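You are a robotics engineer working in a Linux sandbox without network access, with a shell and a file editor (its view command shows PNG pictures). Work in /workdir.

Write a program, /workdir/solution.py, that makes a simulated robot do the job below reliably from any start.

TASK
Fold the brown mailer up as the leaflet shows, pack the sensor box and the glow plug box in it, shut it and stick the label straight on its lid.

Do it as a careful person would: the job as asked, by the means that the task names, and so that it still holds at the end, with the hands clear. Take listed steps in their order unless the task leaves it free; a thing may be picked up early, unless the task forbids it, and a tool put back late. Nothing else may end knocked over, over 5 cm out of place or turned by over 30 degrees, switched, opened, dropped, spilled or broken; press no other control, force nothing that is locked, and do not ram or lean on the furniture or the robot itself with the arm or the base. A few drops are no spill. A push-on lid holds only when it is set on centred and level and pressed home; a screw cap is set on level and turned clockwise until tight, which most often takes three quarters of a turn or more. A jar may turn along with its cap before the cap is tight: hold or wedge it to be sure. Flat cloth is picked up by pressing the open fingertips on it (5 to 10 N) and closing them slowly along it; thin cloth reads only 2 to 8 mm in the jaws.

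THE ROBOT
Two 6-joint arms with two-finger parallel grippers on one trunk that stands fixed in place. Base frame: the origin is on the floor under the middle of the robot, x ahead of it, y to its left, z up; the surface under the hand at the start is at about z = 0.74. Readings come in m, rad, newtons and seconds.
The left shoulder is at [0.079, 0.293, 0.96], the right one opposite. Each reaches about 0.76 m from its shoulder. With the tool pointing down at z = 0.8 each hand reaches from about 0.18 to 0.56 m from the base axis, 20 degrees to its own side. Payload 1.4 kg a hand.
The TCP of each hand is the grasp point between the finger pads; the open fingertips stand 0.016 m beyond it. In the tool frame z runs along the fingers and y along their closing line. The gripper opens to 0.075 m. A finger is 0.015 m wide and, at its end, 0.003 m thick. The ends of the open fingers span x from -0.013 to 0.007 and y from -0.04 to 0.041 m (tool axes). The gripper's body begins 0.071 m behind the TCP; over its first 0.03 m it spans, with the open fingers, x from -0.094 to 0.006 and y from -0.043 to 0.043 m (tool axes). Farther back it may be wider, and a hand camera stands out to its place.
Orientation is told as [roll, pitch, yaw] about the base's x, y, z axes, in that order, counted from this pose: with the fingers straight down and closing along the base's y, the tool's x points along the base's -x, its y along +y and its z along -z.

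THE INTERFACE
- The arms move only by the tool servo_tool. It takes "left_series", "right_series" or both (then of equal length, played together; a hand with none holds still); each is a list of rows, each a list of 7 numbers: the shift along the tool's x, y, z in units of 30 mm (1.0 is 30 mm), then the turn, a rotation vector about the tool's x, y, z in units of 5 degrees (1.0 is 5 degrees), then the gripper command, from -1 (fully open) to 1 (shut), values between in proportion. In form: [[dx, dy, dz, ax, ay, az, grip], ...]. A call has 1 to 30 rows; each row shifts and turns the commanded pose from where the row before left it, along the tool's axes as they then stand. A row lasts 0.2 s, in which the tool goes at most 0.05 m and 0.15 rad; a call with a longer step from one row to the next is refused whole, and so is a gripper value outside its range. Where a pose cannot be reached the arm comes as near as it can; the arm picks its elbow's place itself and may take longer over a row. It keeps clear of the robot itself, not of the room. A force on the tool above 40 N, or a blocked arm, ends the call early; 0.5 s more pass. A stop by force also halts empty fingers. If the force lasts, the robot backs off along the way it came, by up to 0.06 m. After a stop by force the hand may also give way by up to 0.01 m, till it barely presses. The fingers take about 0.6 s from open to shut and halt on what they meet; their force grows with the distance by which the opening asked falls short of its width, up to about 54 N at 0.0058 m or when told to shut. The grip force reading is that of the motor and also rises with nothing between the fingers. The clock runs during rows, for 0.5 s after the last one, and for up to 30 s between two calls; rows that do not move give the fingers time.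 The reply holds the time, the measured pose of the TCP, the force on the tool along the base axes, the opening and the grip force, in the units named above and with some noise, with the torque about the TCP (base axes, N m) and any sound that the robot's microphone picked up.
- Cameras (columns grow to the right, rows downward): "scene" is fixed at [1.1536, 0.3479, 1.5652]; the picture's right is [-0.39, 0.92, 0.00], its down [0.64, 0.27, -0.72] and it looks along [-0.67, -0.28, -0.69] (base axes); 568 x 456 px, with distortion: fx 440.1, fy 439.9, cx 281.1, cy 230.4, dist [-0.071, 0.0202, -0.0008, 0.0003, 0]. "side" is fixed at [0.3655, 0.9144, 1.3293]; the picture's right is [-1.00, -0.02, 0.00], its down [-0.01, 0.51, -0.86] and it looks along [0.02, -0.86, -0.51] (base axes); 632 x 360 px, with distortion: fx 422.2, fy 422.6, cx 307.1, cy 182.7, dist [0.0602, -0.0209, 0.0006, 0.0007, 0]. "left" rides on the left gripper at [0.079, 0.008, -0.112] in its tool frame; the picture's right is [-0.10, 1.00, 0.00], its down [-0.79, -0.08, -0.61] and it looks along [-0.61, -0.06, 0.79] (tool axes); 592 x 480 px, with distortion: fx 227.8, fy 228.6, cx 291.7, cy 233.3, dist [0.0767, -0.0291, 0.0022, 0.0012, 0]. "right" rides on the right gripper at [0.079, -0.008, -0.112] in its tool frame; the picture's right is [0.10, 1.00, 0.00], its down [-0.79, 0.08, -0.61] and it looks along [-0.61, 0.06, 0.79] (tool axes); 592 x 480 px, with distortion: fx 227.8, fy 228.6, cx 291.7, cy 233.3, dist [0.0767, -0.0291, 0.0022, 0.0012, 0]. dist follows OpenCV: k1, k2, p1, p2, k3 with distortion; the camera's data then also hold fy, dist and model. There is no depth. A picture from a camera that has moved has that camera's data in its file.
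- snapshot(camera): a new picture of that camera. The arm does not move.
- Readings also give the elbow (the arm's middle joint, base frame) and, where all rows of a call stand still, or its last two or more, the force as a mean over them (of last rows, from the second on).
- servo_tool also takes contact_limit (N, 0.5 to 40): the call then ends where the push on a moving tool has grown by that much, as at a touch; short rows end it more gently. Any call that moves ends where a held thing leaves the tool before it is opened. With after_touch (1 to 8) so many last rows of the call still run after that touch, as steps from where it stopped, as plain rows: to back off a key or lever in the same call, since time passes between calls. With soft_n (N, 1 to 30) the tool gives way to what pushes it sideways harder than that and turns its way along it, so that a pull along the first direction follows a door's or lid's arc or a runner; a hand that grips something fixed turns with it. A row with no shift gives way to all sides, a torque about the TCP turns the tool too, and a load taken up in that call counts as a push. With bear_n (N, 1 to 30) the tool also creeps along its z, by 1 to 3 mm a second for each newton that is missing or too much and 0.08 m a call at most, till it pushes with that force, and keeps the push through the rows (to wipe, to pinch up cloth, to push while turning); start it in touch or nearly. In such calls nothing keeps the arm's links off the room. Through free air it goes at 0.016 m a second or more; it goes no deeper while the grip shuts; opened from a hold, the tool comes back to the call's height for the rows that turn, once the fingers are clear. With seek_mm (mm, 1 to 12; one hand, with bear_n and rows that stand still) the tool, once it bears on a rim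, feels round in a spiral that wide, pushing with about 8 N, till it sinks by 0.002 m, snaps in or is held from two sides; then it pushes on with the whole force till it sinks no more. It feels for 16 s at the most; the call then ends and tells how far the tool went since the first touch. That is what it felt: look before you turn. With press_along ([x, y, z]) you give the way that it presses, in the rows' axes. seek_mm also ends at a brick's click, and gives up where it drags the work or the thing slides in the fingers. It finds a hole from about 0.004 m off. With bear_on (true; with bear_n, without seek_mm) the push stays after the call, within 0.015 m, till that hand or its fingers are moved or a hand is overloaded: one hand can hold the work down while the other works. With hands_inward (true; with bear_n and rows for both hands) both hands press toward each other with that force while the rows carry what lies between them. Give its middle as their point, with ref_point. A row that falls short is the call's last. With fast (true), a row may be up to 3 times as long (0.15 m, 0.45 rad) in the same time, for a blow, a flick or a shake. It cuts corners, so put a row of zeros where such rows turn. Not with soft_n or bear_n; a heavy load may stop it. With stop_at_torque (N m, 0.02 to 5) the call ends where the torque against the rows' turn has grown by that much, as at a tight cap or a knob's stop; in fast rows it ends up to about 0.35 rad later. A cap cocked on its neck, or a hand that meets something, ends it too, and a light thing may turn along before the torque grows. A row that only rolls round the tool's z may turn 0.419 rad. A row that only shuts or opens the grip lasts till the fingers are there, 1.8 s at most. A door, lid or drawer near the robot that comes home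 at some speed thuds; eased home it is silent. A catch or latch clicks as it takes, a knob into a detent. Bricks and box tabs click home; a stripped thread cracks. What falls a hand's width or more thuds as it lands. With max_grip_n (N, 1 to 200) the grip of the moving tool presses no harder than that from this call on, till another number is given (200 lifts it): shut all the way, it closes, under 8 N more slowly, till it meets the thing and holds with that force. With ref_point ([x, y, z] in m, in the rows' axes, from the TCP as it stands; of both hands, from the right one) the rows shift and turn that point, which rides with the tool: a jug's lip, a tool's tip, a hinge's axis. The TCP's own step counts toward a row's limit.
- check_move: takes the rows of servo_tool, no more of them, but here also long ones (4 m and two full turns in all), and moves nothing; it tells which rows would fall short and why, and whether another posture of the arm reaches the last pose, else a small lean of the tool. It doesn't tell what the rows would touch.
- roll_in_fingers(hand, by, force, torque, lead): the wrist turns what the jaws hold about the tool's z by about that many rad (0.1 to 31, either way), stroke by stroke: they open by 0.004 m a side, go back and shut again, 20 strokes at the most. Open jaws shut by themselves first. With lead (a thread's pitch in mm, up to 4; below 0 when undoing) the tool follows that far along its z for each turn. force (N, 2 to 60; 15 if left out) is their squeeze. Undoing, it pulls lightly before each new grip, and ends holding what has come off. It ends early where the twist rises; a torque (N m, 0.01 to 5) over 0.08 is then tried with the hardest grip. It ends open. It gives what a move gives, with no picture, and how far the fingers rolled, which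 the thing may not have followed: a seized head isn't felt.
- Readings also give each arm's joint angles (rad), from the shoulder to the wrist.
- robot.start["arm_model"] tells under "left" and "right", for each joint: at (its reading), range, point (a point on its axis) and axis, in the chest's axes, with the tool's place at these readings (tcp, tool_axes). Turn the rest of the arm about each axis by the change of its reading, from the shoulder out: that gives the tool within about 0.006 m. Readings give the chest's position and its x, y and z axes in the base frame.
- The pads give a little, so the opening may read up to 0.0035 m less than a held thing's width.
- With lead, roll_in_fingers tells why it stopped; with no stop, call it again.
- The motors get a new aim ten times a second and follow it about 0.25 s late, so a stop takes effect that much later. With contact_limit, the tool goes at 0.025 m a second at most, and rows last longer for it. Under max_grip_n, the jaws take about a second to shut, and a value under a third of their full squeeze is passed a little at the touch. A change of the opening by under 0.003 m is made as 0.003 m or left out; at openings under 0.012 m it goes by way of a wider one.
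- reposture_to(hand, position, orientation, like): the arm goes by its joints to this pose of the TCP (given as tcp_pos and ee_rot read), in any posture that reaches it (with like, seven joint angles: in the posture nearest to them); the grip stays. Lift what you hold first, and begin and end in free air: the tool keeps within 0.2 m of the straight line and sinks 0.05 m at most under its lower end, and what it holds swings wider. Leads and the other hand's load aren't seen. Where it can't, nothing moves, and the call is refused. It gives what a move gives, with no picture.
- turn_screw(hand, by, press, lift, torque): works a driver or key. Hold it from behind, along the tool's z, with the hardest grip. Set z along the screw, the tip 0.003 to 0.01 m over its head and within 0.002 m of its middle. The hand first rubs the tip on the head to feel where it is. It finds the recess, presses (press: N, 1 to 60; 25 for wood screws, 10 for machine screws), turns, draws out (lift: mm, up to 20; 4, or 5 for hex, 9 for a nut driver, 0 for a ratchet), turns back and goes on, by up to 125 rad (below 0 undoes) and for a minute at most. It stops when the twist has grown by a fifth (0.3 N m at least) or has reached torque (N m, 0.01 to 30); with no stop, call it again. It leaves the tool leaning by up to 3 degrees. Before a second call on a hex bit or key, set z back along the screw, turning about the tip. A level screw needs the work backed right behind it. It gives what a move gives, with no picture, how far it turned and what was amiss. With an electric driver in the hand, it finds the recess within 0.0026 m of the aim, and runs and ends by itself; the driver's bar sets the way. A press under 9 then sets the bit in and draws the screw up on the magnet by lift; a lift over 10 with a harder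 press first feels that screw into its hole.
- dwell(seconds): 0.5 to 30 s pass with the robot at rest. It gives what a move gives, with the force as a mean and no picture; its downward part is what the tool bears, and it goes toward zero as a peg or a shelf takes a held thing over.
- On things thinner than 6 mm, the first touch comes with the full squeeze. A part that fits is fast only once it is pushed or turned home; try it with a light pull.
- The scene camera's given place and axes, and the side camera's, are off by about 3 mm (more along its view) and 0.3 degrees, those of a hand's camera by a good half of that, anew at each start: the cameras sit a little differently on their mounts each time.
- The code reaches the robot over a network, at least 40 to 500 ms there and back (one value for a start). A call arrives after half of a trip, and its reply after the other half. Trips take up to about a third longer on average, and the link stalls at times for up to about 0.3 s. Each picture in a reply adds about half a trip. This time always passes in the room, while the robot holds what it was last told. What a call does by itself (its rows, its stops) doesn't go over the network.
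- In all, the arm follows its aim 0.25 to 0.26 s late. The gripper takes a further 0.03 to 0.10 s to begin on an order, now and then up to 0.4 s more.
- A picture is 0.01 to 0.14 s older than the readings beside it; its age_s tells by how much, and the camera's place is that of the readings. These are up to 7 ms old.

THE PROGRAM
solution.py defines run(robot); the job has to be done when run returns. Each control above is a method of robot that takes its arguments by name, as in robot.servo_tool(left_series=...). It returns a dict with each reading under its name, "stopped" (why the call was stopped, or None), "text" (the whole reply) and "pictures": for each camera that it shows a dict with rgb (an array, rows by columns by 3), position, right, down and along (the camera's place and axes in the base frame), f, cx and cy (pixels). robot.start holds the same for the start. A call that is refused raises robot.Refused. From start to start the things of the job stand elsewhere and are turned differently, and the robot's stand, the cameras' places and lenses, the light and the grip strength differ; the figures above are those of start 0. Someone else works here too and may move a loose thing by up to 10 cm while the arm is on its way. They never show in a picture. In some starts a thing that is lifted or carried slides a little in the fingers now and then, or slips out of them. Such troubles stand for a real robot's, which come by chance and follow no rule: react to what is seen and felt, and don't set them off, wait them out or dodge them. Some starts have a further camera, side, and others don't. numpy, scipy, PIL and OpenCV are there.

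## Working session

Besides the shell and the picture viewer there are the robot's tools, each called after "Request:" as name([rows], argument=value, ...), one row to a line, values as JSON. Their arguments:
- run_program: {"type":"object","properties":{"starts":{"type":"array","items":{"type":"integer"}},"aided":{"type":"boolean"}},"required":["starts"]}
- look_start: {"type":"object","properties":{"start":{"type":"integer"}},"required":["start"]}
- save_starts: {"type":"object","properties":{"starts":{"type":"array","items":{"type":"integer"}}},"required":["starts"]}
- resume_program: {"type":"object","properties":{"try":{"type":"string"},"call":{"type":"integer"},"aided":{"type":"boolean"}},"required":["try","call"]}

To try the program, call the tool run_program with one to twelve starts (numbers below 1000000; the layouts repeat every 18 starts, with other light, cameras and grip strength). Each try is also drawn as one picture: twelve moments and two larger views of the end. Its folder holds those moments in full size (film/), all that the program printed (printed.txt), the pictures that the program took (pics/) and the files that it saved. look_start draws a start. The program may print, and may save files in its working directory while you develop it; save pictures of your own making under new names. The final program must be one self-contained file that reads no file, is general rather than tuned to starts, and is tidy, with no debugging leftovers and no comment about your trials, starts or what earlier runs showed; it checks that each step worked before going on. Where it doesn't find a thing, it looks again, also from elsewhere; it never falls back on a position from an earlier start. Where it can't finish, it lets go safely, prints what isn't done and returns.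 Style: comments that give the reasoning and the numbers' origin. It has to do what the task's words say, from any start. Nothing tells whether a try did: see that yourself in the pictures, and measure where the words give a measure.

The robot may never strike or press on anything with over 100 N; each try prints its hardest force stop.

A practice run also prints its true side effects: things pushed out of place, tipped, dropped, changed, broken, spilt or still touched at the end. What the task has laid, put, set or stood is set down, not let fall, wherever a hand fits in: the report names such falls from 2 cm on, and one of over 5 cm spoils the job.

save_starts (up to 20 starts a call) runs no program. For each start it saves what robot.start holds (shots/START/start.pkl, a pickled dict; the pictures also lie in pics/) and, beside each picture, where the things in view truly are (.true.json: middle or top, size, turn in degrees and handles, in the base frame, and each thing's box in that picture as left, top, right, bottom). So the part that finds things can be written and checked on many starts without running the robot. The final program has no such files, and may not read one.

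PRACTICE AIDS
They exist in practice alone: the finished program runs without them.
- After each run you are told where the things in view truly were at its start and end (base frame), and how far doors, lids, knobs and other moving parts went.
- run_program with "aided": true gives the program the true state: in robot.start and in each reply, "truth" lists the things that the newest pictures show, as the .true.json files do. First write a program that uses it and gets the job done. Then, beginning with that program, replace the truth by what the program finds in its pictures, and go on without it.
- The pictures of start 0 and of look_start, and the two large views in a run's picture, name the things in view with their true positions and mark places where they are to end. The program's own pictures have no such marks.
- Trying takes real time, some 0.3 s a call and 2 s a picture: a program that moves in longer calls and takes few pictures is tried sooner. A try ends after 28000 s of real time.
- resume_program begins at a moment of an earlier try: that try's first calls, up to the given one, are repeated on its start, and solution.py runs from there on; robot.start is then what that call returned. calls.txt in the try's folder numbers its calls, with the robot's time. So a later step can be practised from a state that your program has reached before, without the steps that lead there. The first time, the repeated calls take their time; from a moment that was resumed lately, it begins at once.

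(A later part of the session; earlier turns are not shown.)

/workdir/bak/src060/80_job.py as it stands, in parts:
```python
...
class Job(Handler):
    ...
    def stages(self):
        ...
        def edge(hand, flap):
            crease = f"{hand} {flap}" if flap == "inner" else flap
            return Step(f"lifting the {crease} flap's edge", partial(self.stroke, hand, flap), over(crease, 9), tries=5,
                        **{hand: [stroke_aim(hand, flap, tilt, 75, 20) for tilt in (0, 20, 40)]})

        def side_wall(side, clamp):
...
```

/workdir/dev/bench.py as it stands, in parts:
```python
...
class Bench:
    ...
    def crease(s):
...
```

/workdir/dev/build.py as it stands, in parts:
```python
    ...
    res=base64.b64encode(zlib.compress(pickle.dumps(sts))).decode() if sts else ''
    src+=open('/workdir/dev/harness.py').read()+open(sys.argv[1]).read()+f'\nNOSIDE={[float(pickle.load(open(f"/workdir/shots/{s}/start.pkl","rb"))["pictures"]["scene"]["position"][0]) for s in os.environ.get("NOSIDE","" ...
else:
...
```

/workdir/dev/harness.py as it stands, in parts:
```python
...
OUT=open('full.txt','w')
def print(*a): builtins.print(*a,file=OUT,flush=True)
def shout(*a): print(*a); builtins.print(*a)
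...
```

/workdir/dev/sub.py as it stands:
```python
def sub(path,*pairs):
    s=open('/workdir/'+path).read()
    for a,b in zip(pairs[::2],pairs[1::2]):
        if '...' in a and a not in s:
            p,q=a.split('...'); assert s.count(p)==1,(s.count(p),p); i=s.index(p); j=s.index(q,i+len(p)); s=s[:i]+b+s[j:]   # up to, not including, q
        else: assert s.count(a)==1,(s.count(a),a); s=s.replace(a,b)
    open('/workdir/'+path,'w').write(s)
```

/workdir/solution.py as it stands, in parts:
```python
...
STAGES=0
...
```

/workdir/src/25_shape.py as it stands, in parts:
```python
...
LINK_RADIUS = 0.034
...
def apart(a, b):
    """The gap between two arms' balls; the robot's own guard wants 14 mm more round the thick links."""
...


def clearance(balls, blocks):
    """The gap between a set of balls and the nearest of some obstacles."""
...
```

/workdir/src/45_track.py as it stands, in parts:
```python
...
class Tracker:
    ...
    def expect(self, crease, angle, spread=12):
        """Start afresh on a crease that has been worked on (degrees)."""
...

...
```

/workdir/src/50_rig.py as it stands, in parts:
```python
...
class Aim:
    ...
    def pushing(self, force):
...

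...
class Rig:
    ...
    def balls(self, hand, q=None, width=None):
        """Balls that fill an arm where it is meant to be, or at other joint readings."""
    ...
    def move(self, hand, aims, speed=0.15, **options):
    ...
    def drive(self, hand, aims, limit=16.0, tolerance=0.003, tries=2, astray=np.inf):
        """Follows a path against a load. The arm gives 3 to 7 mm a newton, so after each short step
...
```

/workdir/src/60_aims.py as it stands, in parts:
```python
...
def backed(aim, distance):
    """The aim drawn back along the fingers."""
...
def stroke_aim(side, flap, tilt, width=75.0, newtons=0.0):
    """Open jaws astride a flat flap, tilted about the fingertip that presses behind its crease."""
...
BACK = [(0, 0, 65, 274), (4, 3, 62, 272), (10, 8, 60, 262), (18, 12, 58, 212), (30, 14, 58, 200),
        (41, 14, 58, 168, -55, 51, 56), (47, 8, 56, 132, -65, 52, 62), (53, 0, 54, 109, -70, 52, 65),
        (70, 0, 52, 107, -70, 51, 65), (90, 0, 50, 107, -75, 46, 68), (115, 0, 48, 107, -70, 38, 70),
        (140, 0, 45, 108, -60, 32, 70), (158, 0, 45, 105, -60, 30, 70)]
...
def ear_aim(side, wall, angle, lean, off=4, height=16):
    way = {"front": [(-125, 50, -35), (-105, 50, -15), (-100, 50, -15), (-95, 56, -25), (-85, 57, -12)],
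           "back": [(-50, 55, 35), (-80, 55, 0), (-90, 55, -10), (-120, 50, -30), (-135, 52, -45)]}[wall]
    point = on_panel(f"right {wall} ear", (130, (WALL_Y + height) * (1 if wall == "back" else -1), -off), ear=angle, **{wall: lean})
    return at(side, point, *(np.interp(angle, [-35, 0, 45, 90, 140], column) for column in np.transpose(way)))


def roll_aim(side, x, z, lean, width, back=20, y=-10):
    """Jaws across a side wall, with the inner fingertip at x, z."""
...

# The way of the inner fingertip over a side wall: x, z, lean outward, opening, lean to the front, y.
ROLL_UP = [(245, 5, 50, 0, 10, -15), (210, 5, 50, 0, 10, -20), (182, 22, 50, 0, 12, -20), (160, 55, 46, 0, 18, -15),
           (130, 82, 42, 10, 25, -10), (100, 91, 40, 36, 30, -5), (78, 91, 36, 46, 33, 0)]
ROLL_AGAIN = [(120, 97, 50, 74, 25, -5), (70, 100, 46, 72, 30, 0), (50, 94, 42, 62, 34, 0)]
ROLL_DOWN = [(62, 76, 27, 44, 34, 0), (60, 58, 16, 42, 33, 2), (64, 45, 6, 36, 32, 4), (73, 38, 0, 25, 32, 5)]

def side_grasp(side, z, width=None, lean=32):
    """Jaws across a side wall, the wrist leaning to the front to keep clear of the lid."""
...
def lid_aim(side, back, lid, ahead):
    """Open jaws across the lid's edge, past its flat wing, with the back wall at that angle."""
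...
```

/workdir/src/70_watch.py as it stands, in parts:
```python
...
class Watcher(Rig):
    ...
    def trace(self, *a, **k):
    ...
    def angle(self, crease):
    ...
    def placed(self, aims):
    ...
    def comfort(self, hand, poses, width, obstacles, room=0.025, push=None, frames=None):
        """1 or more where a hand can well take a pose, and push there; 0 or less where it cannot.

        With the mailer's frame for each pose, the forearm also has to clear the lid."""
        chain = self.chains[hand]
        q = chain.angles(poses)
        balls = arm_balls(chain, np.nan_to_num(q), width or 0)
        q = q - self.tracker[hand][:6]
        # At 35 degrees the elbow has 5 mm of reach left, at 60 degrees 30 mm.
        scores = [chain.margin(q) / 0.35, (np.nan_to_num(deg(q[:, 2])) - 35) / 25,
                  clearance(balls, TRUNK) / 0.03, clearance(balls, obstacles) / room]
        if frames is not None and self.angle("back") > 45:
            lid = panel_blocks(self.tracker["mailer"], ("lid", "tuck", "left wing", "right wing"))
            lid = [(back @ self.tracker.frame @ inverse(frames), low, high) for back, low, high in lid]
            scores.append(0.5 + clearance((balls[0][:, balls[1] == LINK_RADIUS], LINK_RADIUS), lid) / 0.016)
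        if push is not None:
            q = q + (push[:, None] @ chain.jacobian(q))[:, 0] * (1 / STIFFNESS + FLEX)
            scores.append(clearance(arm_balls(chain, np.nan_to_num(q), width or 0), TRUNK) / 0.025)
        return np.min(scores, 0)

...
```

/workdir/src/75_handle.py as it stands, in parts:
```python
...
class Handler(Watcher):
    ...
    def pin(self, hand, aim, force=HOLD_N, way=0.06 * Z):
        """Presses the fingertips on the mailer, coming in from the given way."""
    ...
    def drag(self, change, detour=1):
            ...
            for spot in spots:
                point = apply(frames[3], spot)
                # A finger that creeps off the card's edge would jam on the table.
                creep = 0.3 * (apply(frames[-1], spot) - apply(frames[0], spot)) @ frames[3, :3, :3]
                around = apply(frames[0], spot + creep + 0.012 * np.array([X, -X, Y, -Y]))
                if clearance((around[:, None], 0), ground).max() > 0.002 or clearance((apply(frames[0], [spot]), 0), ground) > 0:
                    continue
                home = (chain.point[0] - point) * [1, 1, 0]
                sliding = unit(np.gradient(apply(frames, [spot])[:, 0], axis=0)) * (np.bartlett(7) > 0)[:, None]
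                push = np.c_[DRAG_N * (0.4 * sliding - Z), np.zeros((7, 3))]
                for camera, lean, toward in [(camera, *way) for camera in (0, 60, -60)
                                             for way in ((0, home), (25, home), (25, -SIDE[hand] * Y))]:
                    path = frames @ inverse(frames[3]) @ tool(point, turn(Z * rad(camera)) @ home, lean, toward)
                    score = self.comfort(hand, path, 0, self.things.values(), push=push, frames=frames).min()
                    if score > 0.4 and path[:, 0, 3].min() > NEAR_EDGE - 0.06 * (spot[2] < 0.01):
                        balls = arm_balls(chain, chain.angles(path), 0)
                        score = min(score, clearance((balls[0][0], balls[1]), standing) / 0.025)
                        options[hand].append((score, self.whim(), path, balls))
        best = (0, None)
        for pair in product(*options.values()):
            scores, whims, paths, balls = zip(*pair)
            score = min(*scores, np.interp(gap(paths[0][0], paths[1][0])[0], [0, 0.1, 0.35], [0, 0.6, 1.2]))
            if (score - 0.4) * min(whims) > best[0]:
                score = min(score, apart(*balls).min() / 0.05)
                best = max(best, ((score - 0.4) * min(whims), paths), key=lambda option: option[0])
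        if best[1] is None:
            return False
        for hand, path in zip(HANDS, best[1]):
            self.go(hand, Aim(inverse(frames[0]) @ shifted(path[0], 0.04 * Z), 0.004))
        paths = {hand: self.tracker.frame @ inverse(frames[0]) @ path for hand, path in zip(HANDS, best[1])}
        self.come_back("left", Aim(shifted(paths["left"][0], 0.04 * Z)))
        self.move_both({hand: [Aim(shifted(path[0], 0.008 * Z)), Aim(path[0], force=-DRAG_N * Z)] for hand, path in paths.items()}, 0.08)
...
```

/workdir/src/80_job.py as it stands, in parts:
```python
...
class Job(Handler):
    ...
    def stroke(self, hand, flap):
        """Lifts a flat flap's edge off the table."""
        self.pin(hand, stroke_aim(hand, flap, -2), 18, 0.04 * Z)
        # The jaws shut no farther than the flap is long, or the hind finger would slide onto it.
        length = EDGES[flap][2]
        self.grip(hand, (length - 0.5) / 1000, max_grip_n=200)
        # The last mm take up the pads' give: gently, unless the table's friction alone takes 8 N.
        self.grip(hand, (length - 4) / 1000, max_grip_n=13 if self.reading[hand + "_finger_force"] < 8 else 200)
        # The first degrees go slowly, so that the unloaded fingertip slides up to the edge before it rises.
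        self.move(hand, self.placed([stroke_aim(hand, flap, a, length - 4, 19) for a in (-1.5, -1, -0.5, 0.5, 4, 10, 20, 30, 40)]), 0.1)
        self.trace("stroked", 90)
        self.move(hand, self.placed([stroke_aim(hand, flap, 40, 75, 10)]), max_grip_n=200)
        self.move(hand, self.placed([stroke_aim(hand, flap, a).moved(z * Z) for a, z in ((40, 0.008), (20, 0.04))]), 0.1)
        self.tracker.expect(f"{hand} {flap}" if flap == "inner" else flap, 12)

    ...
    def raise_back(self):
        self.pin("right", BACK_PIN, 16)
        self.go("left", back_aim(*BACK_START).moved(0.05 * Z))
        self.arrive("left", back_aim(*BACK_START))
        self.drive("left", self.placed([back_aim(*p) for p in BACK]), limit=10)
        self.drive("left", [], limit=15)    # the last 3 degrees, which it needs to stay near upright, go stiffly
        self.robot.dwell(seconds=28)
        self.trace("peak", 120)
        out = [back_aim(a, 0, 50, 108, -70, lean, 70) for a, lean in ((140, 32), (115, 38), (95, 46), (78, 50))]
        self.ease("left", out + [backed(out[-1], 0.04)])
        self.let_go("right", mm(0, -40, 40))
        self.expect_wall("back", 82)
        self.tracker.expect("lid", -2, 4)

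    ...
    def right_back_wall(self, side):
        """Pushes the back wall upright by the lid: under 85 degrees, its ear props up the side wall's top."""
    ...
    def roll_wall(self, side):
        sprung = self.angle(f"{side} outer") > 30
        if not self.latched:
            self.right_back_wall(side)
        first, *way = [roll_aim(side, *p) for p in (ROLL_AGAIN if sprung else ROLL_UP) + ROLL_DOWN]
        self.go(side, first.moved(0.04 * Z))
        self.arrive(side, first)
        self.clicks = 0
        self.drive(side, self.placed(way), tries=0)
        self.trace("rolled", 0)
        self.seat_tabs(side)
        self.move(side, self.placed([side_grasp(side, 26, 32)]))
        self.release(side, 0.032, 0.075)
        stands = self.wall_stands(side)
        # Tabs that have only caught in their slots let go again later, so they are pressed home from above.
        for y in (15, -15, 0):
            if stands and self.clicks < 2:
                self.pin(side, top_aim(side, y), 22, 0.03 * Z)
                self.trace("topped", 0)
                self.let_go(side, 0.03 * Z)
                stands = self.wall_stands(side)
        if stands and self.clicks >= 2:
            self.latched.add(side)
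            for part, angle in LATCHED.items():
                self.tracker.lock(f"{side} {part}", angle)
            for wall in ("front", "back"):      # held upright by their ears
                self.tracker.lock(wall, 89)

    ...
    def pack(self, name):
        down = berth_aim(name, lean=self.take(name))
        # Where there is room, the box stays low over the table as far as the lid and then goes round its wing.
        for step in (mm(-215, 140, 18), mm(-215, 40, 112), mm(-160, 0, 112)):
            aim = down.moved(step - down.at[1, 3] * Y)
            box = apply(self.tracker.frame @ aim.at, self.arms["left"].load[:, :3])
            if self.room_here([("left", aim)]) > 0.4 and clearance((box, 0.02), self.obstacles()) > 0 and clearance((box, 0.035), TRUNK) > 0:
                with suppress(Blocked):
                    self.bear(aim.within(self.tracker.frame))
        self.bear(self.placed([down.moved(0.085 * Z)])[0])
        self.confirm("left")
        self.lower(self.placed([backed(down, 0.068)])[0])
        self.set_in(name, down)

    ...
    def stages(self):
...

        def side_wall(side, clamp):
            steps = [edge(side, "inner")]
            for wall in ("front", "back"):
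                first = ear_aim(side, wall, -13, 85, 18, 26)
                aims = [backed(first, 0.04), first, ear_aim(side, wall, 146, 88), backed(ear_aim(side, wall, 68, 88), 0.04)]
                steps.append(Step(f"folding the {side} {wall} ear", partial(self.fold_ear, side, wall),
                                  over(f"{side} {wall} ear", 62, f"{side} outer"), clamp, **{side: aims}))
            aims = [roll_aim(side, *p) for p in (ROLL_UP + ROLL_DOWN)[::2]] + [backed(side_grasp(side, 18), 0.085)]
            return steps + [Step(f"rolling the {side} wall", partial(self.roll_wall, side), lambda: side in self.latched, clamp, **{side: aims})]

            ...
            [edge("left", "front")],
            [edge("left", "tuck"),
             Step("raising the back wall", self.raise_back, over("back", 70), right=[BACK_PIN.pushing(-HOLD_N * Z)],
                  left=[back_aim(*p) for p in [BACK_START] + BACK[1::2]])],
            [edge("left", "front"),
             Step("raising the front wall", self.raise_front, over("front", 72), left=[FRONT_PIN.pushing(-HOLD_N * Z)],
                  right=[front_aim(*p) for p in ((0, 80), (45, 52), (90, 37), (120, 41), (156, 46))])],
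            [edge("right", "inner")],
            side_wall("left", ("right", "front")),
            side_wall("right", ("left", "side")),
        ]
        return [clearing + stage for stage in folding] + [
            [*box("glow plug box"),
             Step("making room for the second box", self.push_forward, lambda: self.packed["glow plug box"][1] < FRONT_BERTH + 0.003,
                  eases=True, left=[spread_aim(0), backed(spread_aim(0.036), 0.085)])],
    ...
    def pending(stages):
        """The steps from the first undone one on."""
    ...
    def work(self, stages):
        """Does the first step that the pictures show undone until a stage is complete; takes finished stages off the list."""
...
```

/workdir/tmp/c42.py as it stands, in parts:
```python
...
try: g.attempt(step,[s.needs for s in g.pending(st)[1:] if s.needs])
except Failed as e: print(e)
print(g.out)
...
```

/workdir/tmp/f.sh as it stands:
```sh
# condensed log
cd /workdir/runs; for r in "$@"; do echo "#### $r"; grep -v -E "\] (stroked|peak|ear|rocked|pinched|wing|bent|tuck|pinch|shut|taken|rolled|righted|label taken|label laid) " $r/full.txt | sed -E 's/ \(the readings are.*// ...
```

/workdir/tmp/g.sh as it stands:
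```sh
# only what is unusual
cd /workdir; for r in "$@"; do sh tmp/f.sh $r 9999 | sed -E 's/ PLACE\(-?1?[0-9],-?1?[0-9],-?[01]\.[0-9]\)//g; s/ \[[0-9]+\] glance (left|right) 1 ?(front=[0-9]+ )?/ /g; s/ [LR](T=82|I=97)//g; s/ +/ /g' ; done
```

```bash
cd /workdir && export OMP_NUM_THREADS=1; for r in 142 133 145 146 149 157; do n=$(grep -m1 '] peak' runs/080_start$r/full.txt | sed -E 's/^\[([0-9]+).*/\1/'); python3 tmp/c16.py 080_start$r:left:$((n-6)):$((n)) | sed 's/ | w.*//' | tr '\n' ';' | cut -c1-420; echo; done; sh tmp/g.sh 080_start133 2>/dev/null | cut -c1-300 | sed -n '/raising front/,/rolling left/p'; sh tmp/g.sh 080_start154 2>/dev/null | grep -E 'would touch|cannot|held up|no free' | cut -c1-300; grep -h -E 'would touch|cannot|held up|no free|slid|keeps|not ' runs/080_start1*/full.txt | sort | uniq -c
```

```text
== 080_start142;155 l tip -44 14 41 | off 1 2 9 | F -0 -2 -4;156 l tip -44 10 37 | off 1 2 13 | F 1 -5 -7;157 l tip -45 10 36 | off 0 1 12 | F 1 -5 -8;158 l tip -45 9 35 | off 0 1 11 | F 2 -5 -9;159 l tip -45 8 34 | off -0 -0 10 | F 3 -7 -13;160 l tip -45 6 33 | off -0 -2 9 | F 3 -7 -13;161  tip -44 3 28 | off 0 -6 3 | F 3 -7 -13;

== 080_start133;206 l tip -47 15 39 | off -2 3 6 | F 1 -4 -3;207 l tip -47 10 34 | off -2 2 9 | F 3 -6 -7;208 l tip -48 10 33 | off -3 2 8 | F 3 -6 -8;209 l tip -48 10 33 | off -3 2 8 | F 3 -5 -8;210 l tip -48 9 31 | off -3 0 7 | F 5 -7 -12;211 l tip -48 9 31 | off -3 0 6 | F 5 -7 -12;212  tip -48 6 28 | off -3 -2 3 | F 5 -7 -12;

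== 080_start145;158 l tip -46 13 41 | off -1 2 9 | F 1 -3 -3;159 l tip -46 9 35 | off -1 1 11 | F 3 -6 -7;160 l tip -46 9 34 | off -1 0 9 | F 3 -5 -8;161 l tip -46 8 33 | off -1 -1 9 | F 3 -5 -8;162 l tip -46 7 32 | off -1 -1 8 | F 4 -7 -12;163 l tip -46 6 31 | off -1 -2 7 | F 5 -7 -12;164  tip -47 4 29 | off -1 -4 4 | F 5 -7 -12;

== 080_start146;177 l tip -46 13 40 | off -1 1 8 | F 1 -3 -4;178 l tip -46 9 35 | off -1 1 10 | F 3 -5 -7;179 l tip -46 8 33 | off -1 -0 9 | F 3 -5 -8;180 l tip -47 8 32 | off -2 -1 8 | F 3 -5 -8;181 l tip -46 6 31 | off -1 -2 7 | F 5 -6 -12;182 l tip -46 6 31 | off -1 -2 6 | F 5 -6 -13;183  tip -46 5 30 | off -1 -3 5 | F 5 -6 -13;

== 080_start149;155 l tip -42 12 41 | off 3 -0 9 | F -0 -3 -4;156 l tip -43 8 37 | off 2 -0 12 | F 0 -4 -7;157 l tip -43 6 34 | off 2 -2 10 | F 1 -5 -9;158 l tip -43 6 34 | off 2 -2 10 | F 1 -5 -9;159 l tip -43 5 33 | off 2 -3 9 | F 2 -6 -12;160 l tip -43 5 33 | off 2 -4 8 | F 2 -6 -14;161  tip -43 4 32 | off 2 -4 7 | F 2 -6 -14;

== 080_start157;177 l tip -47 10 39 | off -2 -2 7 | F 1 -3 -3;178 l tip -47 7 36 | off -2 -1 11 | F 2 -4 -6;179 l tip -47 6 35 | off -2 -3 10 | F 3 -5 -8;180 l tip -48 5 34 | off -3 -3 9 | F 3 -4 -9;181 l tip -48 4 33 | off -3 -4 9 | F 4 -5 -12;182 l tip -48 4 33 | off -3 -4 9 | F 5 -5 -13;183  tip -48 3 32 | off -3 -5 7 | F 5 -5 -13;

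 == raising front wall [252] look 0.89 (374,95,-28) front=92 LFE=-11 RFE=-24 !LFE=-11(-27)
 == lifting right inner flap's edge to [362.5 120. ] -50 [273] look 0.93 (361,120,-50) LFE=-27 RFE=-27 [290] look 0.94 RI=17 
 == lifting left inner flap's edge to [475. 100.] -70 room 1.27 [311] look 0.93 (474,100,-70) [326] look 0.90 (476,99,-70) LI=14 
 == folding left front ear [361] look 0.91 (477,98,-70) front=89 LFE=83 
 == folding left back ear folding left back ear: left hand cannot reach where it has to go [371] look 0.97 LFE=89 
 == folding left back ear to [437.5 140. ] -65 room 1.15 [391] look 0.91 (438,139,-65) [430] look 0.93 tuck=18 LBE=88 
 == rolling left wall to [500. 120.] -85 room 1.29 [452] look 0.93 (503,120,-85) back=81 LFE=85 to [387.5 80. ] -100 [473] look 0.95 (448,179,-93) LFE=81 !LFE=81(88) to [387.5 80. ] -100 [493] look 0.93 (386,81,-100) LFE=85 rolling left wall: left hand cannot reach where it has to go [512] look 0.96
 == lifting front flap's edge to [375. 0.] -20 room 1.27 [87] look 0.96 (327,-31,-81) to [375. 0.] -20 room 1.27 lifting front flap's edge: arm would touch robot [105] look 0.98 
 == lifting front flap's edge to [375. 0.] -20 room 1.27 lifting front flap's edge: arm would touch robot [122] look 0.97 
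      1 FAILED folding the left back ear did not succeed ['folding the left back ear']
      1 FAILED raising the front wall did not succeed ['raising the front wall']
      1 FAILED rolling the right wall did not succeed ['rolling the right wall']
      2 FAILED shutting the lid did not succeed ['shutting the lid']
      7 folding the left back ear: the left hand cannot reach where it has to go
      1 folding the right back ear: the right hand cannot reach where it has to go
      3 lifting the front flap's edge: the arm would touch the robot
      5 raising the front wall: the arm would touch the robot
      2 rolling the left wall: the left hand cannot reach where it has to go
```

```bash
cd /workdir && export OMP_NUM_THREADS=1; sh tmp/g.sh 080_start133 2>/dev/null | cut -c1-420 | sed -n '/rolling left/,/rolling right/p'; sed -i '/^for step in (mm/,$d' tmp/c42.py; sed -i 's/g.tracker.x=e\[.x.\].copy(); /g.tracker.x=(ck if call==key else e)["x"].copy(); /' tmp/c42.py; sed -i 's/^except Failed as e: print(e)/except Failed as e: print(e,[f"{f.name}:{f.lineno}" for f in traceback.extract_tb(e.__traceback__)])/' tmp/c42.py; python3 tmp/c42.py 080_start133 430 430 | cut -c1-500; python3 tmp/c42.py 080_start133 430 495 | cut -c1-500; python3 tmp/c42.py 080_start154 105 105 | cut -c1-500;  python3 tmp/c42.py 080_start129 181 181 | cut -c1-500
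```

```text
 == rolling left wall to [500. 120.] -85 room 1.29 [452] look 0.93 (503,120,-85) back=81 LFE=85 to [387.5 80. ] -100 [473] look 0.95 (448,179,-93) LFE=81 !LFE=81(88) to [387.5 80. ] -100 [493] look 0.93 (386,81,-100) LFE=85 rolling left wall: left hand cannot reach where it has to go [512] look 0.96 
 == rolling left wall to [500. 120.] -85 [532] look 0.97 (447,181,-100) to [500. 120.] -85 [552] look 0.94 (499,122,-85) LFE=82 rolling left wall: left hand cannot reach where it has to go [572] look 0.96 (495,121,-85) LFE=88 
 == rolling left wall to [500. 80.] -70 room 0.90 [593] look 0.95 (499,81,-70) [649] !! heard: click, click [657] look 0.95 (497,80,-70) tuck=13 LO=90 LT=91 LI=95 !LT=91(84) [661] look 0.95 
 == folding right front ear to [500. 200.] -110 [686] look 0.97 (498,201,-110) [720] look 0.96 (500,201,-111) RFE=88 
 == folding right back ear folding right back ear: right hand cannot reach where it has to go [730] look 0.97 
 == folding right back ear to [412.5 180. ] -105 room 0.82 [749] look 0.96 (410,181,-105) [784] look 0.95 (411,181,-105) RBE=85 
 == rolling right wall [815] !! heard: click, click [823] look 0.97 (409,183,-105) RO=92 RT=91 RI=94 !RT=91(83) [827] look 0.97 RBE=90 
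{'easel': array([767.79,  68.19,   1.52]), 'feeder': array([ 455.86, -192.36, -115.11]), 'glow plug box': array([319.2 , 510.6 ,  90.36]), 'sensor box': array([394.  , 494.  ,  60.27])} []
rolling the left wall [ 0.44  0.14 -1.14]
[0.16, 0.79, 1.16, 1.09, 1.3, 1.3, 1.3, 1.21, 1.3]
the left hand cannot reach where it has to go ['<module>:21', 'attempt:53', 'attempt:449', 'roll_wall:116', 'right_back_wall:106', 'go:27', 'reach:84', 'travel:234']
 |rlw 500 120 -85 r1.29
{'easel': array([767.79,  68.19,   1.52]), 'feeder': array([ 455.86, -192.36, -115.11]), 'glow plug box': array([319.2 , 510.6 ,  90.36]), 'sensor box': array([394.  , 494.  ,  60.27])} []
rolling the left wall [ 0.39  0.08 -1.74]
[1.3, 1.3, 1.3, 1.3, 1.3, 1.3, 1.3, 1.3, 1.3]
the left hand cannot reach where it has to go ['<module>:21', 'attempt:53', 'attempt:449', 'roll_wall:116', 'right_back_wall:106', 'go:27', 'reach:84', 'travel:234']

{'easel': array([696.16,  -4.26,   9.17]), 'feeder': array([ 313.25, -494.96,  -86.42]), 'glow plug box': array([ 381.4 ,  464.6 , -179.96]), 'sensor box': array([502. , 464.8,  -0.8])} [array([ 0.33, -0.03, -1.42])]
lifting the front flap's edge [ 0.33 -0.03 -1.42]
[-1.11, 0.21, 0.21]
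apart 0.18661848841025763 beam [np.float64(0.0526), np.float64(0.1295), np.float64(-0.0041), np.float64(0.1173)] [array([[487.,  49., 751.],
       [371., 137., 750.]]), array([[ 358., -217.,  742.],
       [ 432., -151.,  743.]])] [ -4.4    0.05 -11.  ] ['drag:250', 'move_both:195', 'play:40', 'play:167']
the arm would touch the robot ['<module>:21', 'attempt:53', 'attempt:442', 'settle:189', '<genexpr>:189', 'drag:45', 'drag:250', 'move_both:195', 'play:40', 'play:167', 'cr:13', 'check_room:161']
 |lffe 375  0 -20 r1.27
{'easel': array([809.81,  85.78,  -0.87]), 'feeder': array([ 380.48, -266.33,  -92.16]), 'sensor box': array([512.  , 556.  , 140.81]), 'glow plug box': array([318.  , 508.8 ,  90.36])} []
raising the front wall [ 0.41  0.11 -0.27]
[0.01, 0.7, 1.3, 1.3, 1.3, 1.3]
 |rfw 437.5 120 ] -30 r0.10
```

```bash
cd /workdir && cat > tmp/e.py <<'E'
import sys; sys.path.insert(0,'/workdir/dev')
from sub import sub
sub('src/80_job.py',
'''        self.pin(hand, stroke_aim(hand, flap, -2), 18, 0.04 * Z)
''','''        crease = f"{hand} {flap}" if flap == "inner" else flap
        peak = 40 - max(0, self.angle(crease))      # bent any farther, the crease grows too soft for the later folds
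        self.pin(hand, stroke_aim(hand, flap, -2), 18, 0.04 * Z)
''',
'10, 20, 30, 40)]), 0.1)','10, 20, 30, peak)]), 0.1)',
'stroke_aim(hand, flap, 40, 75, 10)','stroke_aim(hand, flap, peak, 75, 10)',
'((40, 0.008), (20, 0.04))','((peak, 0.008), (20, 0.04))',
'''self.tracker.expect(f"{hand} {flap}" if flap == "inner" else flap, 12)''','self.tracker.expect(crease, 12)',
''' for p in BACK]), limit=10)
        self.drive("left", [], limit=15)    # the last 3 degrees, which it needs to stay near upright, go stiffly
''',''' for p in BACK]), limit=12)
''',
'''            self.right_back_wall(side)
''','''            with suppress(Blocked):
                self.right_back_wall(side)
''',
'''            aims = [roll_aim(side, *p) for p in (ROLL_UP + ROLL_DOWN)[::2]] + [backed(side_grasp(side, 18), 0.085)]
''','''            aims = [roll_aim(side, *p) for p in (ROLL_UP + ROLL_DOWN)[::2]] + [backed(side_grasp(side, 18), 0.085), *more]
''',
'def side_wall(side, clamp):','def side_wall(side, clamp, *more):',
'side_wall("left", ("right", "front")),','side_wall("left", ("right", "front"), lid_aim("left", 80, -4, 17)),')
sub('src/60_aims.py','(-125, 50, -35), (-105','(-112, 50, -22), (-105','(-50, 55, 35), (-80','(-69, 55, 13), (-80','[-35, 0, 45, 90, 140]','[-13, 0, 45, 90, 140]')
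sub('src/75_handle.py','* (np.bartlett(7) > 0)[:, None]','* (np.arange(7) > 0)[:, None]','apart(*balls).min() / 0.05)','apart(*balls).min() / (0.1 if self.awkward else 0.06))')
sub('src/70_watch.py','''            scores.append(0.5 + clearance((balls[0][:, balls[1] == LINK_RADIUS], LINK_RADIUS), lid) / 0.016)
''','''            to_lid = clearance((balls[0][:, balls[1] == LINK_RADIUS], LINK_RADIUS), lid)
            scores.append(np.interp(to_lid, [-0.025, 0, 0.013], [0, 0.5, 1.3]))     # it springs back from a nudge
''')
E
python3 tmp/e.py; cat > dev/x12.py <<'E'
def experiment(g):
    stages=g.stages()
    while not g.pending(stages[:1]): del stages[0]
    del stages[1:]
    if STAGES==1:
        ROLL_UP[-2:]=[(100, 89, 40, 34, 30, -5), (82, 84, 36, 42, 33, 0)]
        ROLL_DOWN[:2]=[(69, 71, 27, 40, 34, 0), (64, 56, 16, 39, 33, 2)]
    step=g.pending(stages)[0]; step.tries=2
    try: g.work(stages)
    except Failed as e: shout('FAILED',e)
    OUT.flush(); builtins.print(''.join(l[:130] for l in open('full.txt') if 'held thing' not in l and 'rocked' not in l))
E
STAGES=1 python3 dev/build.py dev/x12.py 080_start149 476; cat tmp/all.sh; cat tmp/big.sh; (sh tmp/all.sh > tmp/all.out 2>&1 &)
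```

```text
resume [476]
cd /workdir; (python3 dev/flow.py 0 1 2 3 4 5 6 7 8 > tmp/o1.txt 2>&1 & python3 dev/flow.py 9 10 11 12 13 14 15 16 17 > tmp/o2.txt 2>&1; wait); cat tmp/o1.txt tmp/o2.txt | cut -c1-500
cd /workdir; export OMP_NUM_THREADS=1
(python3 dev/flow.py $(seq ${1}000 ${1}017) $3 > tmp/o1.txt 2>&1 & python3 dev/flow.py $(seq ${2}100 ${2}117) $4 > tmp/o2.txt 2>&1; wait); cat tmp/o1.txt tmp/o2.txt | sed -E 's/ z[0-9]+//g; s/ taken -?1 [0-9]+//g; s/ r1.30//g' | grep -E "FAIL|\{|NOPEER|GAP-[0-9][0-9]|Error|TROUBLE" | cut -c1-600
```

Request:
resume_program(try="080_start149", call=476, aided=true)

```text
start 149: the program ran to its end; ended at 687 s after 41 calls; force stops 1, the hardest at 40 N; side effects: po mailer left side is still touched; po mailer left inner is still touched; picture: runs/081_start149/film.png
truly, at the start (base frame, m): brown mailer middle [0.344, 0.004, 0.741], turned -88.0 degrees; sensor box middle [0.43, 0.476, 0.75], turned -87.0 degrees; brown mailer inside top [0.348, 0.004, 0.743], turned -88.0 degrees; glow plug box middle [0.455, 0.292, 0.749], turned 173.0 degrees; label middle [0.396, -0.409, 0.815], turned -106.0 degrees; brown mailer left inner wall middle [0.337, 0.204, 0.741], turned to 0.0 degrees (shut 90.0, open 0.0); brown mailer right outer wall middle [0.348, -0.123, 0.741], turned to -0.0 degrees (shut 90.0, open 0.0); brown mailer right wall top middle [0.349, -0.16, 0.741], turned to 0.0 degrees (shut 90.0, open 0.0); brown mailer left wall top middle [0.338, 0.168, 0.741], turned to 0.0 degrees (shut 90.0, open 0.0); brown mailer right front ear middle [0.261, -0.113, 0.741], turned to -0.0 degrees (shut 90.0, open 0.0); brown mailer right inner wall middle [0.35, -0.196, 0.741], turned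 to 0.0 degrees (shut 90.0, open 0.0); brown mailer left outer wall middle [0.34, 0.131, 0.741], turned to -0.0 degrees (shut 90.0, open 0.0); brown mailer right back ear middle [0.433, -0.107, 0.741], turned to 0.0 degrees (shut 90.0, open 0.0); brown mailer left front ear middle [0.254, 0.115, 0.741], turned to -0.0 degrees (shut 90.0, open 0.0); brown mailer front wall middle [0.257, 0.001, 0.741], turned to 0.0 degrees (shut 90.0, open 0.0); brown mailer left back ear middle [0.426, 0.12, 0.741], turned to 0.0 degrees (shut 90.0, open 0.0)
truly, at the end (base frame, m): brown mailer middle [0.424, 0.099, 0.742], turned -100.0 degrees; sensor box middle [0.43, 0.476, 0.75], turned -87.0 degrees; glow plug box middle [0.318, 0.507, 0.749], turned -90.0 degrees; label middle [0.396, -0.409, 0.815], turned -106.0 degrees; brown mailer left wall top middle [0.44, 0.188, 0.809], turned to 82.1 degrees (shut 90.0, open 0.0); brown mailer left inner wall middle [0.44, 0.185, 0.776], turned to 98.2 degrees (shut 90.0, open 0.0); brown mailer left outer wall middle [0.441, 0.191, 0.775], turned to 89.9 degrees (shut 90.0, open 0.0); brown mailer left front ear middle [0.41, 0.194, 0.774], turned to 89.5 degrees (shut 90.0, open 0.0); brown mailer left back ear middle [0.47, 0.183, 0.774], turned to 89.5 degrees (shut 90.0, open 0.0); brown mailer right wall top middle [0.408, 0.011, 0.809], turned to 85.4 degrees (shut 90.0, open 0.0); brown mailer right front ear middle [0.378, 0.016, 0.774], turned to 89.5 degrees (shut 90.0, open 0.0); brown mailer right inner wall middle [0.408, 0.015, 0.776], turned to 94.0 degrees (shut 90.0, open 0.0); brown mailer right outer wall middle [0.407, 0.007, 0.775], turned to 89.6 degrees (shut 90.0, open 0.0); brown mailer left lid wing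 middle [0.5, 0.194, 0.861], turned to 1.3 degrees (shut 90.0, open 0.0); brown mailer right lid wing middle [0.463, -0.016, 0.861], turned to -1.1 degrees (shut 90.0, open 0.0); brown mailer front wall middle [0.371, 0.109, 0.775], turned to 89.4 degrees (shut 90.0, open 0.0)
truly, parts that move: brown mailer left inner wall turns from 90 (shut) to 0 (open) degrees: 0 at the start, 0 to 108.7 on the way, 98.2 at the end; brown mailer right outer wall turns from 90 (shut) to 0 (open) degrees: -0 at the start, -0.3 to 90.4 on the way, 89.6 at the end; brown mailer right wall top turns from 90 (shut) to 0 (open) degrees: 0 at the start, -0.5 to 98.2 on the way, 85.4 at the end; brown mailer left wall top turns from 90 (shut) to 0 (open) degrees: 0 at the start, -0.2 to 96.6 on the way, 82.1 at the end; brown mailer right front ear turns from 90 (shut) to 0 (open) degrees: -0 at the start, -27.9 to 145.6 on the way, 89.5 at the end; brown mailer right inner wall turns from 90 (shut) to 0 (open) degrees: 0 at the start, 0 to 97.8 on the way, 94 at the end; brown mailer left outer wall turns from 90 (shut) to 0 (open) degrees: -0 at the start, -0.2 to 90.4 on the way, 89.9 at the end; brown mailer right back ear turns from 90 (shut) to 0 (open) degrees: 0 at the start, -26 to 141 on the way, 89.5 at the end
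  == rolling the right wall
[501 t=676] rolled  r off[-2.9 -1.2 0.1] F[-0.4 -0.6 -3.1] w8.9/25.0 | (424,99,-100) front=90 back=88 tuck=10 LFE=90 LBE=90 LO=90 [503 t=678] pinched 38.6  w8.9/18.2 | 
   [505] !!  heard: click, click
[513 t=686] look 0.97 RO=90 RT=92 RI=94  !RT=92(85)
[517 t=686] look 0.97 RFE=90 RBE=90 RT=82 RI=97
```

```bash
cd /workdir; cat > tmp/e.py <<'E'
import sys; sys.path.insert(0,'/workdir/dev')
from sub import sub
sub('src/60_aims.py',
'(100, 91, 40, 36, 30, -5), (78, 91, 36, 46, 33, 0)]','(100, 89, 40, 34, 30, -5), (82, 84, 36, 42, 33, 0)]',
'[(62, 76, 27, 44, 34, 0), (60, 58, 16, 42, 33, 2),','[(69, 71, 27, 40, 34, 0), (64, 56, 16, 39, 33, 2),',
'(70, 100, 46, 72, 30, 0), (50, 94, 42, 62, 34, 0)]\n','(72, 100, 50, 72, 25, 0), (62, 92, 52, 56, 25, 0), (70, 80, 54, 45, 25, 0)]\nROLL_CREASE = (74, 60, 56, 39, 25, 0)\n',
'opening, lean to the front, y.\n','opening, lean to the front, y.\n# It keeps within 25 mm of the top, for pushed farther out the flap takes the whole bend in one crease.\n')
sub('src/80_job.py',
'''        first, *way = [roll_aim(side, *p) for p in (ROLL_AGAIN if sprung else ROLL_UP) + ROLL_DOWN]
''','''        first, *way = [roll_aim(side, *p) for p in (ROLL_AGAIN if sprung else ROLL_UP)]
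''',
'''        self.drive(side, self.placed(way), tries=0)
''','''        self.drive(side, self.placed(way), tries=0)
        if sprung:      # the narrow top has not bent enough, so the upper finger creases it
            self.move(side, self.placed([roll_aim(side, *ROLL_CREASE).pushing(-18 * Z)]), 0.06)
            self.trace("creased", 0)
            self.move(side, self.placed(way[-1:]), 0.06)
        self.drive(side, self.placed([roll_aim(side, *p) for p in ROLL_DOWN]), tries=0)
''')
E
python3 tmp/e.py; cat > dev/x12.py <<'E'
def experiment(g):
    stages=g.stages()
    while not g.pending(stages[:1]): del stages[0]
    del stages[1:]
    step=g.pending(stages)[0]; U,Dn=list(ROLL_UP),list(ROLL_DOWN)
    if STAGES==1:
        ROLL_UP[-2:]=[(100, 91, 40, 36, 30, -5), (78, 91, 36, 46, 33, 0)]
        ROLL_DOWN[:2]=[(62, 76, 27, 44, 34, 0), (60, 58, 16, 42, 33, 2)]
        step.tries=1
        with suppress(Failed): g.work(stages)
        ROLL_UP[:],ROLL_DOWN[:]=U,Dn; g.film=('side',)
    else:
        dx,dz={2:(-3,3),3:(4,-4)}[STAGES]
        ROLL_UP[3:]=[(x+dx,z+dz,*r) for x,z,*r in U[3:]]; ROLL_DOWN[:]=[(x+dx,z+dz,*r) for x,z,*r in Dn]
    step.tries=1
    try: g.work(stages)
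    except Failed as e: shout('FAILED',e)
    OUT.flush(); builtins.print('\n'.join(l[:130].strip() for l in open('full.txt') if 'held thing' not in l and 'rocked' not in l))
E
STAGES=1 python3 dev/build.py dev/x12.py 080_start149 476
```

```text
resume [476]
```

Request:
resume_program(try="080_start149", call=476, aided=true)

```text
start 149: the program ran to its end; ended at 767 s after 116 calls; force stops 0; side effects: po mailer right inner is still touched; po mailer left side is still touched; po mailer left inner is still touched; picture: runs/082_start149/film.png
truly, at the start (base frame, m): brown mailer middle [0.344, 0.004, 0.741], turned -88.0 degrees; sensor box middle [0.43, 0.476, 0.75], turned -87.0 degrees; brown mailer inside top [0.348, 0.004, 0.743], turned -88.0 degrees; glow plug box middle [0.455, 0.292, 0.749], turned 173.0 degrees; label middle [0.396, -0.409, 0.815], turned -106.0 degrees; brown mailer left inner wall middle [0.337, 0.204, 0.741], turned to 0.0 degrees (shut 90.0, open 0.0); brown mailer right outer wall middle [0.348, -0.123, 0.741], turned to -0.0 degrees (shut 90.0, open 0.0); brown mailer right wall top middle [0.349, -0.16, 0.741], turned to 0.0 degrees (shut 90.0, open 0.0); brown mailer left wall top middle [0.338, 0.168, 0.741], turned to 0.0 degrees (shut 90.0, open 0.0); brown mailer right front ear middle [0.261, -0.113, 0.741], turned to -0.0 degrees (shut 90.0, open 0.0); brown mailer right inner wall middle [0.35, -0.196, 0.741], turned to 0.0 degrees (shut 90.0, open 0.0); brown mailer left outer wall middle [0.34, 0.131, 0.741], turned to -0.0 degrees (shut 90.0, open 0.0); brown mailer right back ear middle [0.433, -0.107, 0.741], turned to 0.0 degrees (shut 90.0, open 0.0); brown mailer left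 front ear middle [0.254, 0.115, 0.741], turned to -0.0 degrees (shut 90.0, open 0.0); brown mailer front wall middle [0.257, 0.001, 0.741], turned to 0.0 degrees (shut 90.0, open 0.0); brown mailer left back ear middle [0.426, 0.12, 0.741], turned to 0.0 degrees (shut 90.0, open 0.0)
truly, at the end (base frame, m): brown mailer middle [0.417, 0.089, 0.743], turned -103.0 degrees; sensor box middle [0.43, 0.476, 0.75], turned -87.0 degrees; glow plug box middle [0.318, 0.507, 0.749], turned -90.0 degrees; label middle [0.396, -0.409, 0.815], turned -106.0 degrees; brown mailer left wall top middle [0.437, 0.177, 0.809], turned to 81.4 degrees (shut 90.0, open 0.0); brown mailer left inner wall middle [0.437, 0.174, 0.777], turned to 99.0 degrees (shut 90.0, open 0.0); brown mailer left outer wall middle [0.438, 0.18, 0.775], turned to 89.7 degrees (shut 90.0, open 0.0); brown mailer left front ear middle [0.407, 0.184, 0.774], turned to 89.5 degrees (shut 90.0, open 0.0); brown mailer right inner wall middle [0.396, -0.006, 0.816], turned to 73.9 degrees (shut 90.0, open 0.0); brown mailer right front ear middle [0.367, 0.007, 0.777], turned to 86.4 degrees (shut 90.0, open 0.0); brown mailer right wall top middle [0.389, -0.037, 0.804], turned to 33.7 degrees (shut 90.0, open 0.0); brown mailer right outer wall middle [0.393, -0.02, 0.773], turned to 56.9 degrees (shut 90.0, open 0.0); brown mailer right back ear middle [0.427, -0.007, 0.776], turned to 86.4 degrees (shut 90.0, open 0.0); brown mailer left lid wing middle [0.499, 0.181, 0.86], turned to 1.2 degrees (shut 90.0, open 0.0); brown mailer right lid wing middle [0.453, -0.027, 0.863], turned to -1.1 degrees (shut 90.0, open 0.0); brown mailer front wall middle [0.364, 0.101, 0.776], turned to 89.0 degrees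 (shut 90.0, open 0.0)
truly, parts that move: brown mailer left inner wall turns from 90 (shut) to 0 (open) degrees: 0 at the start, 0 to 99.4 on the way, 99 at the end; brown mailer right outer wall turns from 90 (shut) to 0 (open) degrees: -0 at the start, -0 to 90.5 on the way, 56.9 at the end; brown mailer right wall top turns from 90 (shut) to 0 (open) degrees: 0 at the start, -0.1 to 60.6 on the way, 33.7 at the end; brown mailer left wall top turns from 90 (shut) to 0 (open) degrees: 0 at the start, 0 to 82.2 on the way, 81.4 at the end; brown mailer right front ear turns from 90 (shut) to 0 (open) degrees: -0 at the start, -0 to 90.1 on the way, 86.4 at the end; brown mailer right inner wall turns from 90 (shut) to 0 (open) degrees: 0 at the start, 0 to 129.2 on the way, 73.9 at the end; brown mailer left outer wall turns from 90 (shut) to 0 (open) degrees: -0 at the start, -0 to 90.3 on the way, 89.7 at the end; brown mailer right back ear turns from 90 (shut) to 0 (open) degrees: 0 at the start, 0 to 90.1 on the way, 86.4 at the end
FAILED rolling the right wall did not succeed
== rolling the right wall
[503 t=677] rolled  r off[-3.  1.3 0.6] F[-1.8 -0.4 -4.4] w8.9/23.8 | (424,99,-100) front=90 back=88 tuck=10 LFE=90 LBE=90 LO=90 L
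[505 t=679] pinched 28.9  w8.9/10.8 |
[512 t=690] pinched 11.3  w8.9/9.8 |
[517 t=699] pinched 10.2  w8.9/9.1 |
[528 t=708] look 0.96 (421,96,-102) RBE=88 RO=57 RT=17 RI=91  !RT=17(34) !RI=91(74)
[532 t=708] look 0.97 RT=21 RI=87  !RT=21(34) !RI=87(74)
== rolling the right wall
[545 t=724] creased  r off[ 2. -11.1 -0.5] F[ 0.  0. -18.] w8.6/40.8 | RO=80 RT=6 RI=115
[553 t=734] rolled  r off[-5.4 1.  2.9] F[0. -0.1 -1.2] w8.6/25.2 | (424,97,-101) RFE=89 RO=89 RT=37
[556 t=737] pinched 26.7  w8.6/9.6 | RT=51 RI=126
[565 t=746] pinched 45.5  w8.6/8.2 | (420,91,-102) TILT 2 z 0.744
[574 t=755] pinched 49.1  w8.6/8.2 | TILT 2 z 0.744
[588 t=765] look 0.95 (416,92,-103) lid=-3 LW=-4 RFE=85 RO=56 RT=17 RI=91  !RT=17(34) !RI=91(74) TILT 1
[592 t=765] look 0.97   !RT=19(34) !RI=89(74) TILT 1
FAILED rolling the right wall did not succeed
```

```bash
cd /workdir; cat > tmp/e.py <<'E'
import sys; sys.path.insert(0,'/workdir/dev')
from sub import sub
sub('src/60_aims.py',
'(72, 100, 50, 72, 25, 0), (62, 92, 52, 56, 25, 0), (70, 80, 54, 45, 25, 0)]\nROLL_CREASE = (74, 60, 56, 39, 25, 0)\n','(70, 100, 46, 72, 30, 0), (54, 92, 42, 58, 34, 0)]\n')
sub('src/80_job.py',
'''        first, *way = [roll_aim(side, *p) for p in (ROLL_AGAIN if sprung else ROLL_UP)]
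''','''        first, *way = [roll_aim(side, *p) for p in (ROLL_AGAIN if sprung else ROLL_UP) + ROLL_DOWN]
''',
'''        if sprung:      # the narrow...        self.trace("rolled"''','')
E
python3 tmp/e.py; sed -n '/def roll_wall/,/def wall_stands/p' src/80_job.py | head -16; cat tmp/all.out | sed -E 's/ z[0-9]+//g; s/ taken -?1 [0-9]+//g; s/ r1.30//g' | cut -c1-330; STAGES=3 python3 dev/build.py dev/x12.py 080_start149 476
```

```text
    def roll_wall(self, side):
        sprung = self.angle(f"{side} outer") > 30
        if not self.latched:
            with suppress(Blocked):
                self.right_back_wall(side)
        first, *way = [roll_aim(side, *p) for p in (ROLL_AGAIN if sprung else ROLL_UP) + ROLL_DOWN]
        self.go(side, first.moved(0.04 * Z))
        self.arrive(side, first)
        self.clicks = 0
        self.drive(side, self.placed(way), tries=0)
        self.trace("rolled", 0)
        self.seat_tabs(side)
        self.move(side, self.placed([side_grasp(side, 26, 32)]))
        self.release(side, 0.032, 0.075)
        stands = self.wall_stands(side)
        # Tabs that have only caught in their slots let go again later, so they are pressed home from above.
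0 492 calls 853s cpu 49  |lffe 387 0 -30 |lffe 387 0 -30 |llife 475 -20 -75 |frbe 450 0 -105 |pgpb 375 20 -55 |bt 400 120 -85 r0.98 |sl 387 60 -105 (0, 1)
1 488 calls 839s cpu 41  |ltfe 387 20 -30 |llife 500 20 -70 |frfe 500 120 -110 |pgpb 437 120 -40 |pgpb 437 120 -40 |bt 400 120 -85 r0.98 |sl 387 60 -105 (30, 1)
2 492 calls 850s cpu 45  |lffe 387 0 -30 |llife 475 -20 -75 |frbe 462 60 -105 |pgpb 412 80 -45 |bt 400 120 -85 r0.98 |sl 387 60 -105 |llsol 412 40 -65 (30, -1)
3 506 calls 888s cpu 59  |lffe 400 40 -30 |rfw 400 100 -40 |llife 475 80 -70 |frfe 500 120 -110 |rrw 412 200 -105 r0.77 |pgpb 387 140 -40 |pgpb 387 140 -40 |bt 362 140 -80 r0.94 |sl 375 60 -105 |llsol 375 40 -75 (-30, 1)
4 493 calls 844s cpu 42  |lffe 400 40 -30 |lrife 500 20 -70 |frbe 425 140 -100 r1.16 |pgpb 400 100 -45 |bt 400 120 -85 r0.98 |sl 387 60 -105 |llsol 412 40 -65 (30, -1)
5 482 calls 841s cpu 46  |lffe 387 0 -30 |llife 475 -20 -75 |frbe 462 80 -105 r1.29 |pgpb 412 80 -45 |bt 400 120 -85 r0.98 |sl 387 60 -105 |llsol 412 40 -65 (-30, 1)
6 552 calls 974s cpu 66  draw[609. 397. draw[536. 388. |lffe 400 20 -30 |lffe 400 20 -30 |rfw 400 80 -35 |lrife 475 80 -70 |frfe 500 120 -110 |rrw 450 140 -110 r1.26 |pgpb 437 120 -40 |pgpb 437 120 -40 |bt 387 180 -90 r1.21 |frw 375 140 -75 r1.15 |sl 375 60 -105 |llsol 412 40 -55 no no |llsol 412 40 -55 (0, -1)
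7 533 calls 955s cpu 64  |lffe 387 120 -30 |lffe 387 120 -30 |rbw 350 40 -15 r0.58 |rfw 362 120 -25 |lrife 350 140 -45 |llife 475 100 -70 r1.14 |frfe 500 200 -110 |rrw 437 160 -110 r0.84 |pgpb 425 120 -40 |pgpb 425 120 -40 |bt 350 180 -95 r0.87 |flw 350 -40 -90 r1.16 (0, 1)
8 508 calls 893s cpu 58  |lffe 375 -20 -25 r1.08 |lffe 375 -20 -25 r1.08 |llife 475 -20 -75 |llife 475 -20 -75 |frbe 462 60 -105 |pgpb 412 80 -45 |bt 400 120 -85 r0.98 |sl 387 60 -105 |llsol 412 40 -55 (0, -1)
9 489 calls 857s cpu 55  |lffe 387 20 -30 |lffe 387 20 -30 |lffe 387 20 -30 |llife 487 60 -70 |frfe 500 100 -110 |pgpb 412 80 -45 |bt 400 120 -85 r0.98 |sl 387 60 -105 (0, 1)
10 500 calls 883s cpu 53  |lffe 387 0 -30 |lffe 387 0 -30 |llife 475 -20 -75 |frbe 450 0 -105 |pgpb 375 20 -55 |bt 400 120 -85 r0.98 |sl 387 60 -105 |llsol 412 40 -55 (0, -1)
11 494 calls 864s cpu 53  |lffe 412 40 -30 GAP-1 |lffe 412 40 -30 GAP-0 |lffe 412 40 -30 |lrife 500 20 -70 |frbe 425 160 -100 r1.12 |pgpb 425 120 -40 |bt 400 120 -85 r0.98 |sl 387 60 -105 |llsol 387 40 -75 (-30, 1)
12 505 calls 880s cpu 64  |lffe 400 20 -30 |lffe 400 20 -30 |lffe 400 20 -30 |llife 487 60 -70 |frfe 500 120 -110 |pgpb 437 120 -40 |pgpb 437 120 -40 |bt 400 120 -85 r0.98 |sl 387 60 -105 |llsol 412 40 -55 (15, -1)
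13 505 calls 878s cpu 62  |lffe 387 0 -30 |lffe 387 0 -30 |llife 475 -20 -75 |frfe 500 80 -110 |pgpb 412 80 -45 |pgpb 412 80 -45 |bt 400 120 -85 r0.98 |sl 387 60 -105 |llsol 412 40 -55 no no |llsol 412 40 -55 (0, -1)
14 552 calls 960s cpu 56  |lffe 387 40 -35 r1.18 |lffe 387 40 -35 r1.18 |rfw 400 120 -40 |lrife 450 120 -80 r1.03 |flbe 450 80 -70 |frfe 500 160 -110 |rrw 412 200 -105 r0.62 |rrw 412 200 -105 r0.62 |pgpb 387 140 -40 |bt 350 200 -85 r1.19 |frw 375 160 -75 r0.96 |sl 375 60 -105 (0, 1)
15 516 calls 905s cpu 59  |lffe 387 20 -35 r1.18 |lffe 387 20 -35 r1.18 |llife 500 20 -70 |frfe 512 120 -115 |rrw 475 120 -115 r1.23 |pgpb 412 80 -45 |pgpb 412 80 -45 |bt 400 120 -85 r0.98 |sl 387 60 -105 |llsol 412 40 -65 (30, -1)
16 494 calls 851s cpu 42  |ltfe 387 0 -30 |llife 475 -20 -75 |frbe 462 80 -105 r1.29 |pgpb 412 80 -45 |bt 400 120 -85 r0.98 |sl 387 60 -105 |llsol 387 40 -75 (-30, 1)
17 497 calls 862s cpu 48  |lffe 387 0 -30 |llife 475 -20 -75 |frbe 462 80 -105 r1.29 |pgpb 412 80 -45 |bt 400 120 -85 r0.98 |sl 387 60 -105 |llsol 412 40 -65 no no |llsol 412 40 -65 (30, -1)
resume [476]
```

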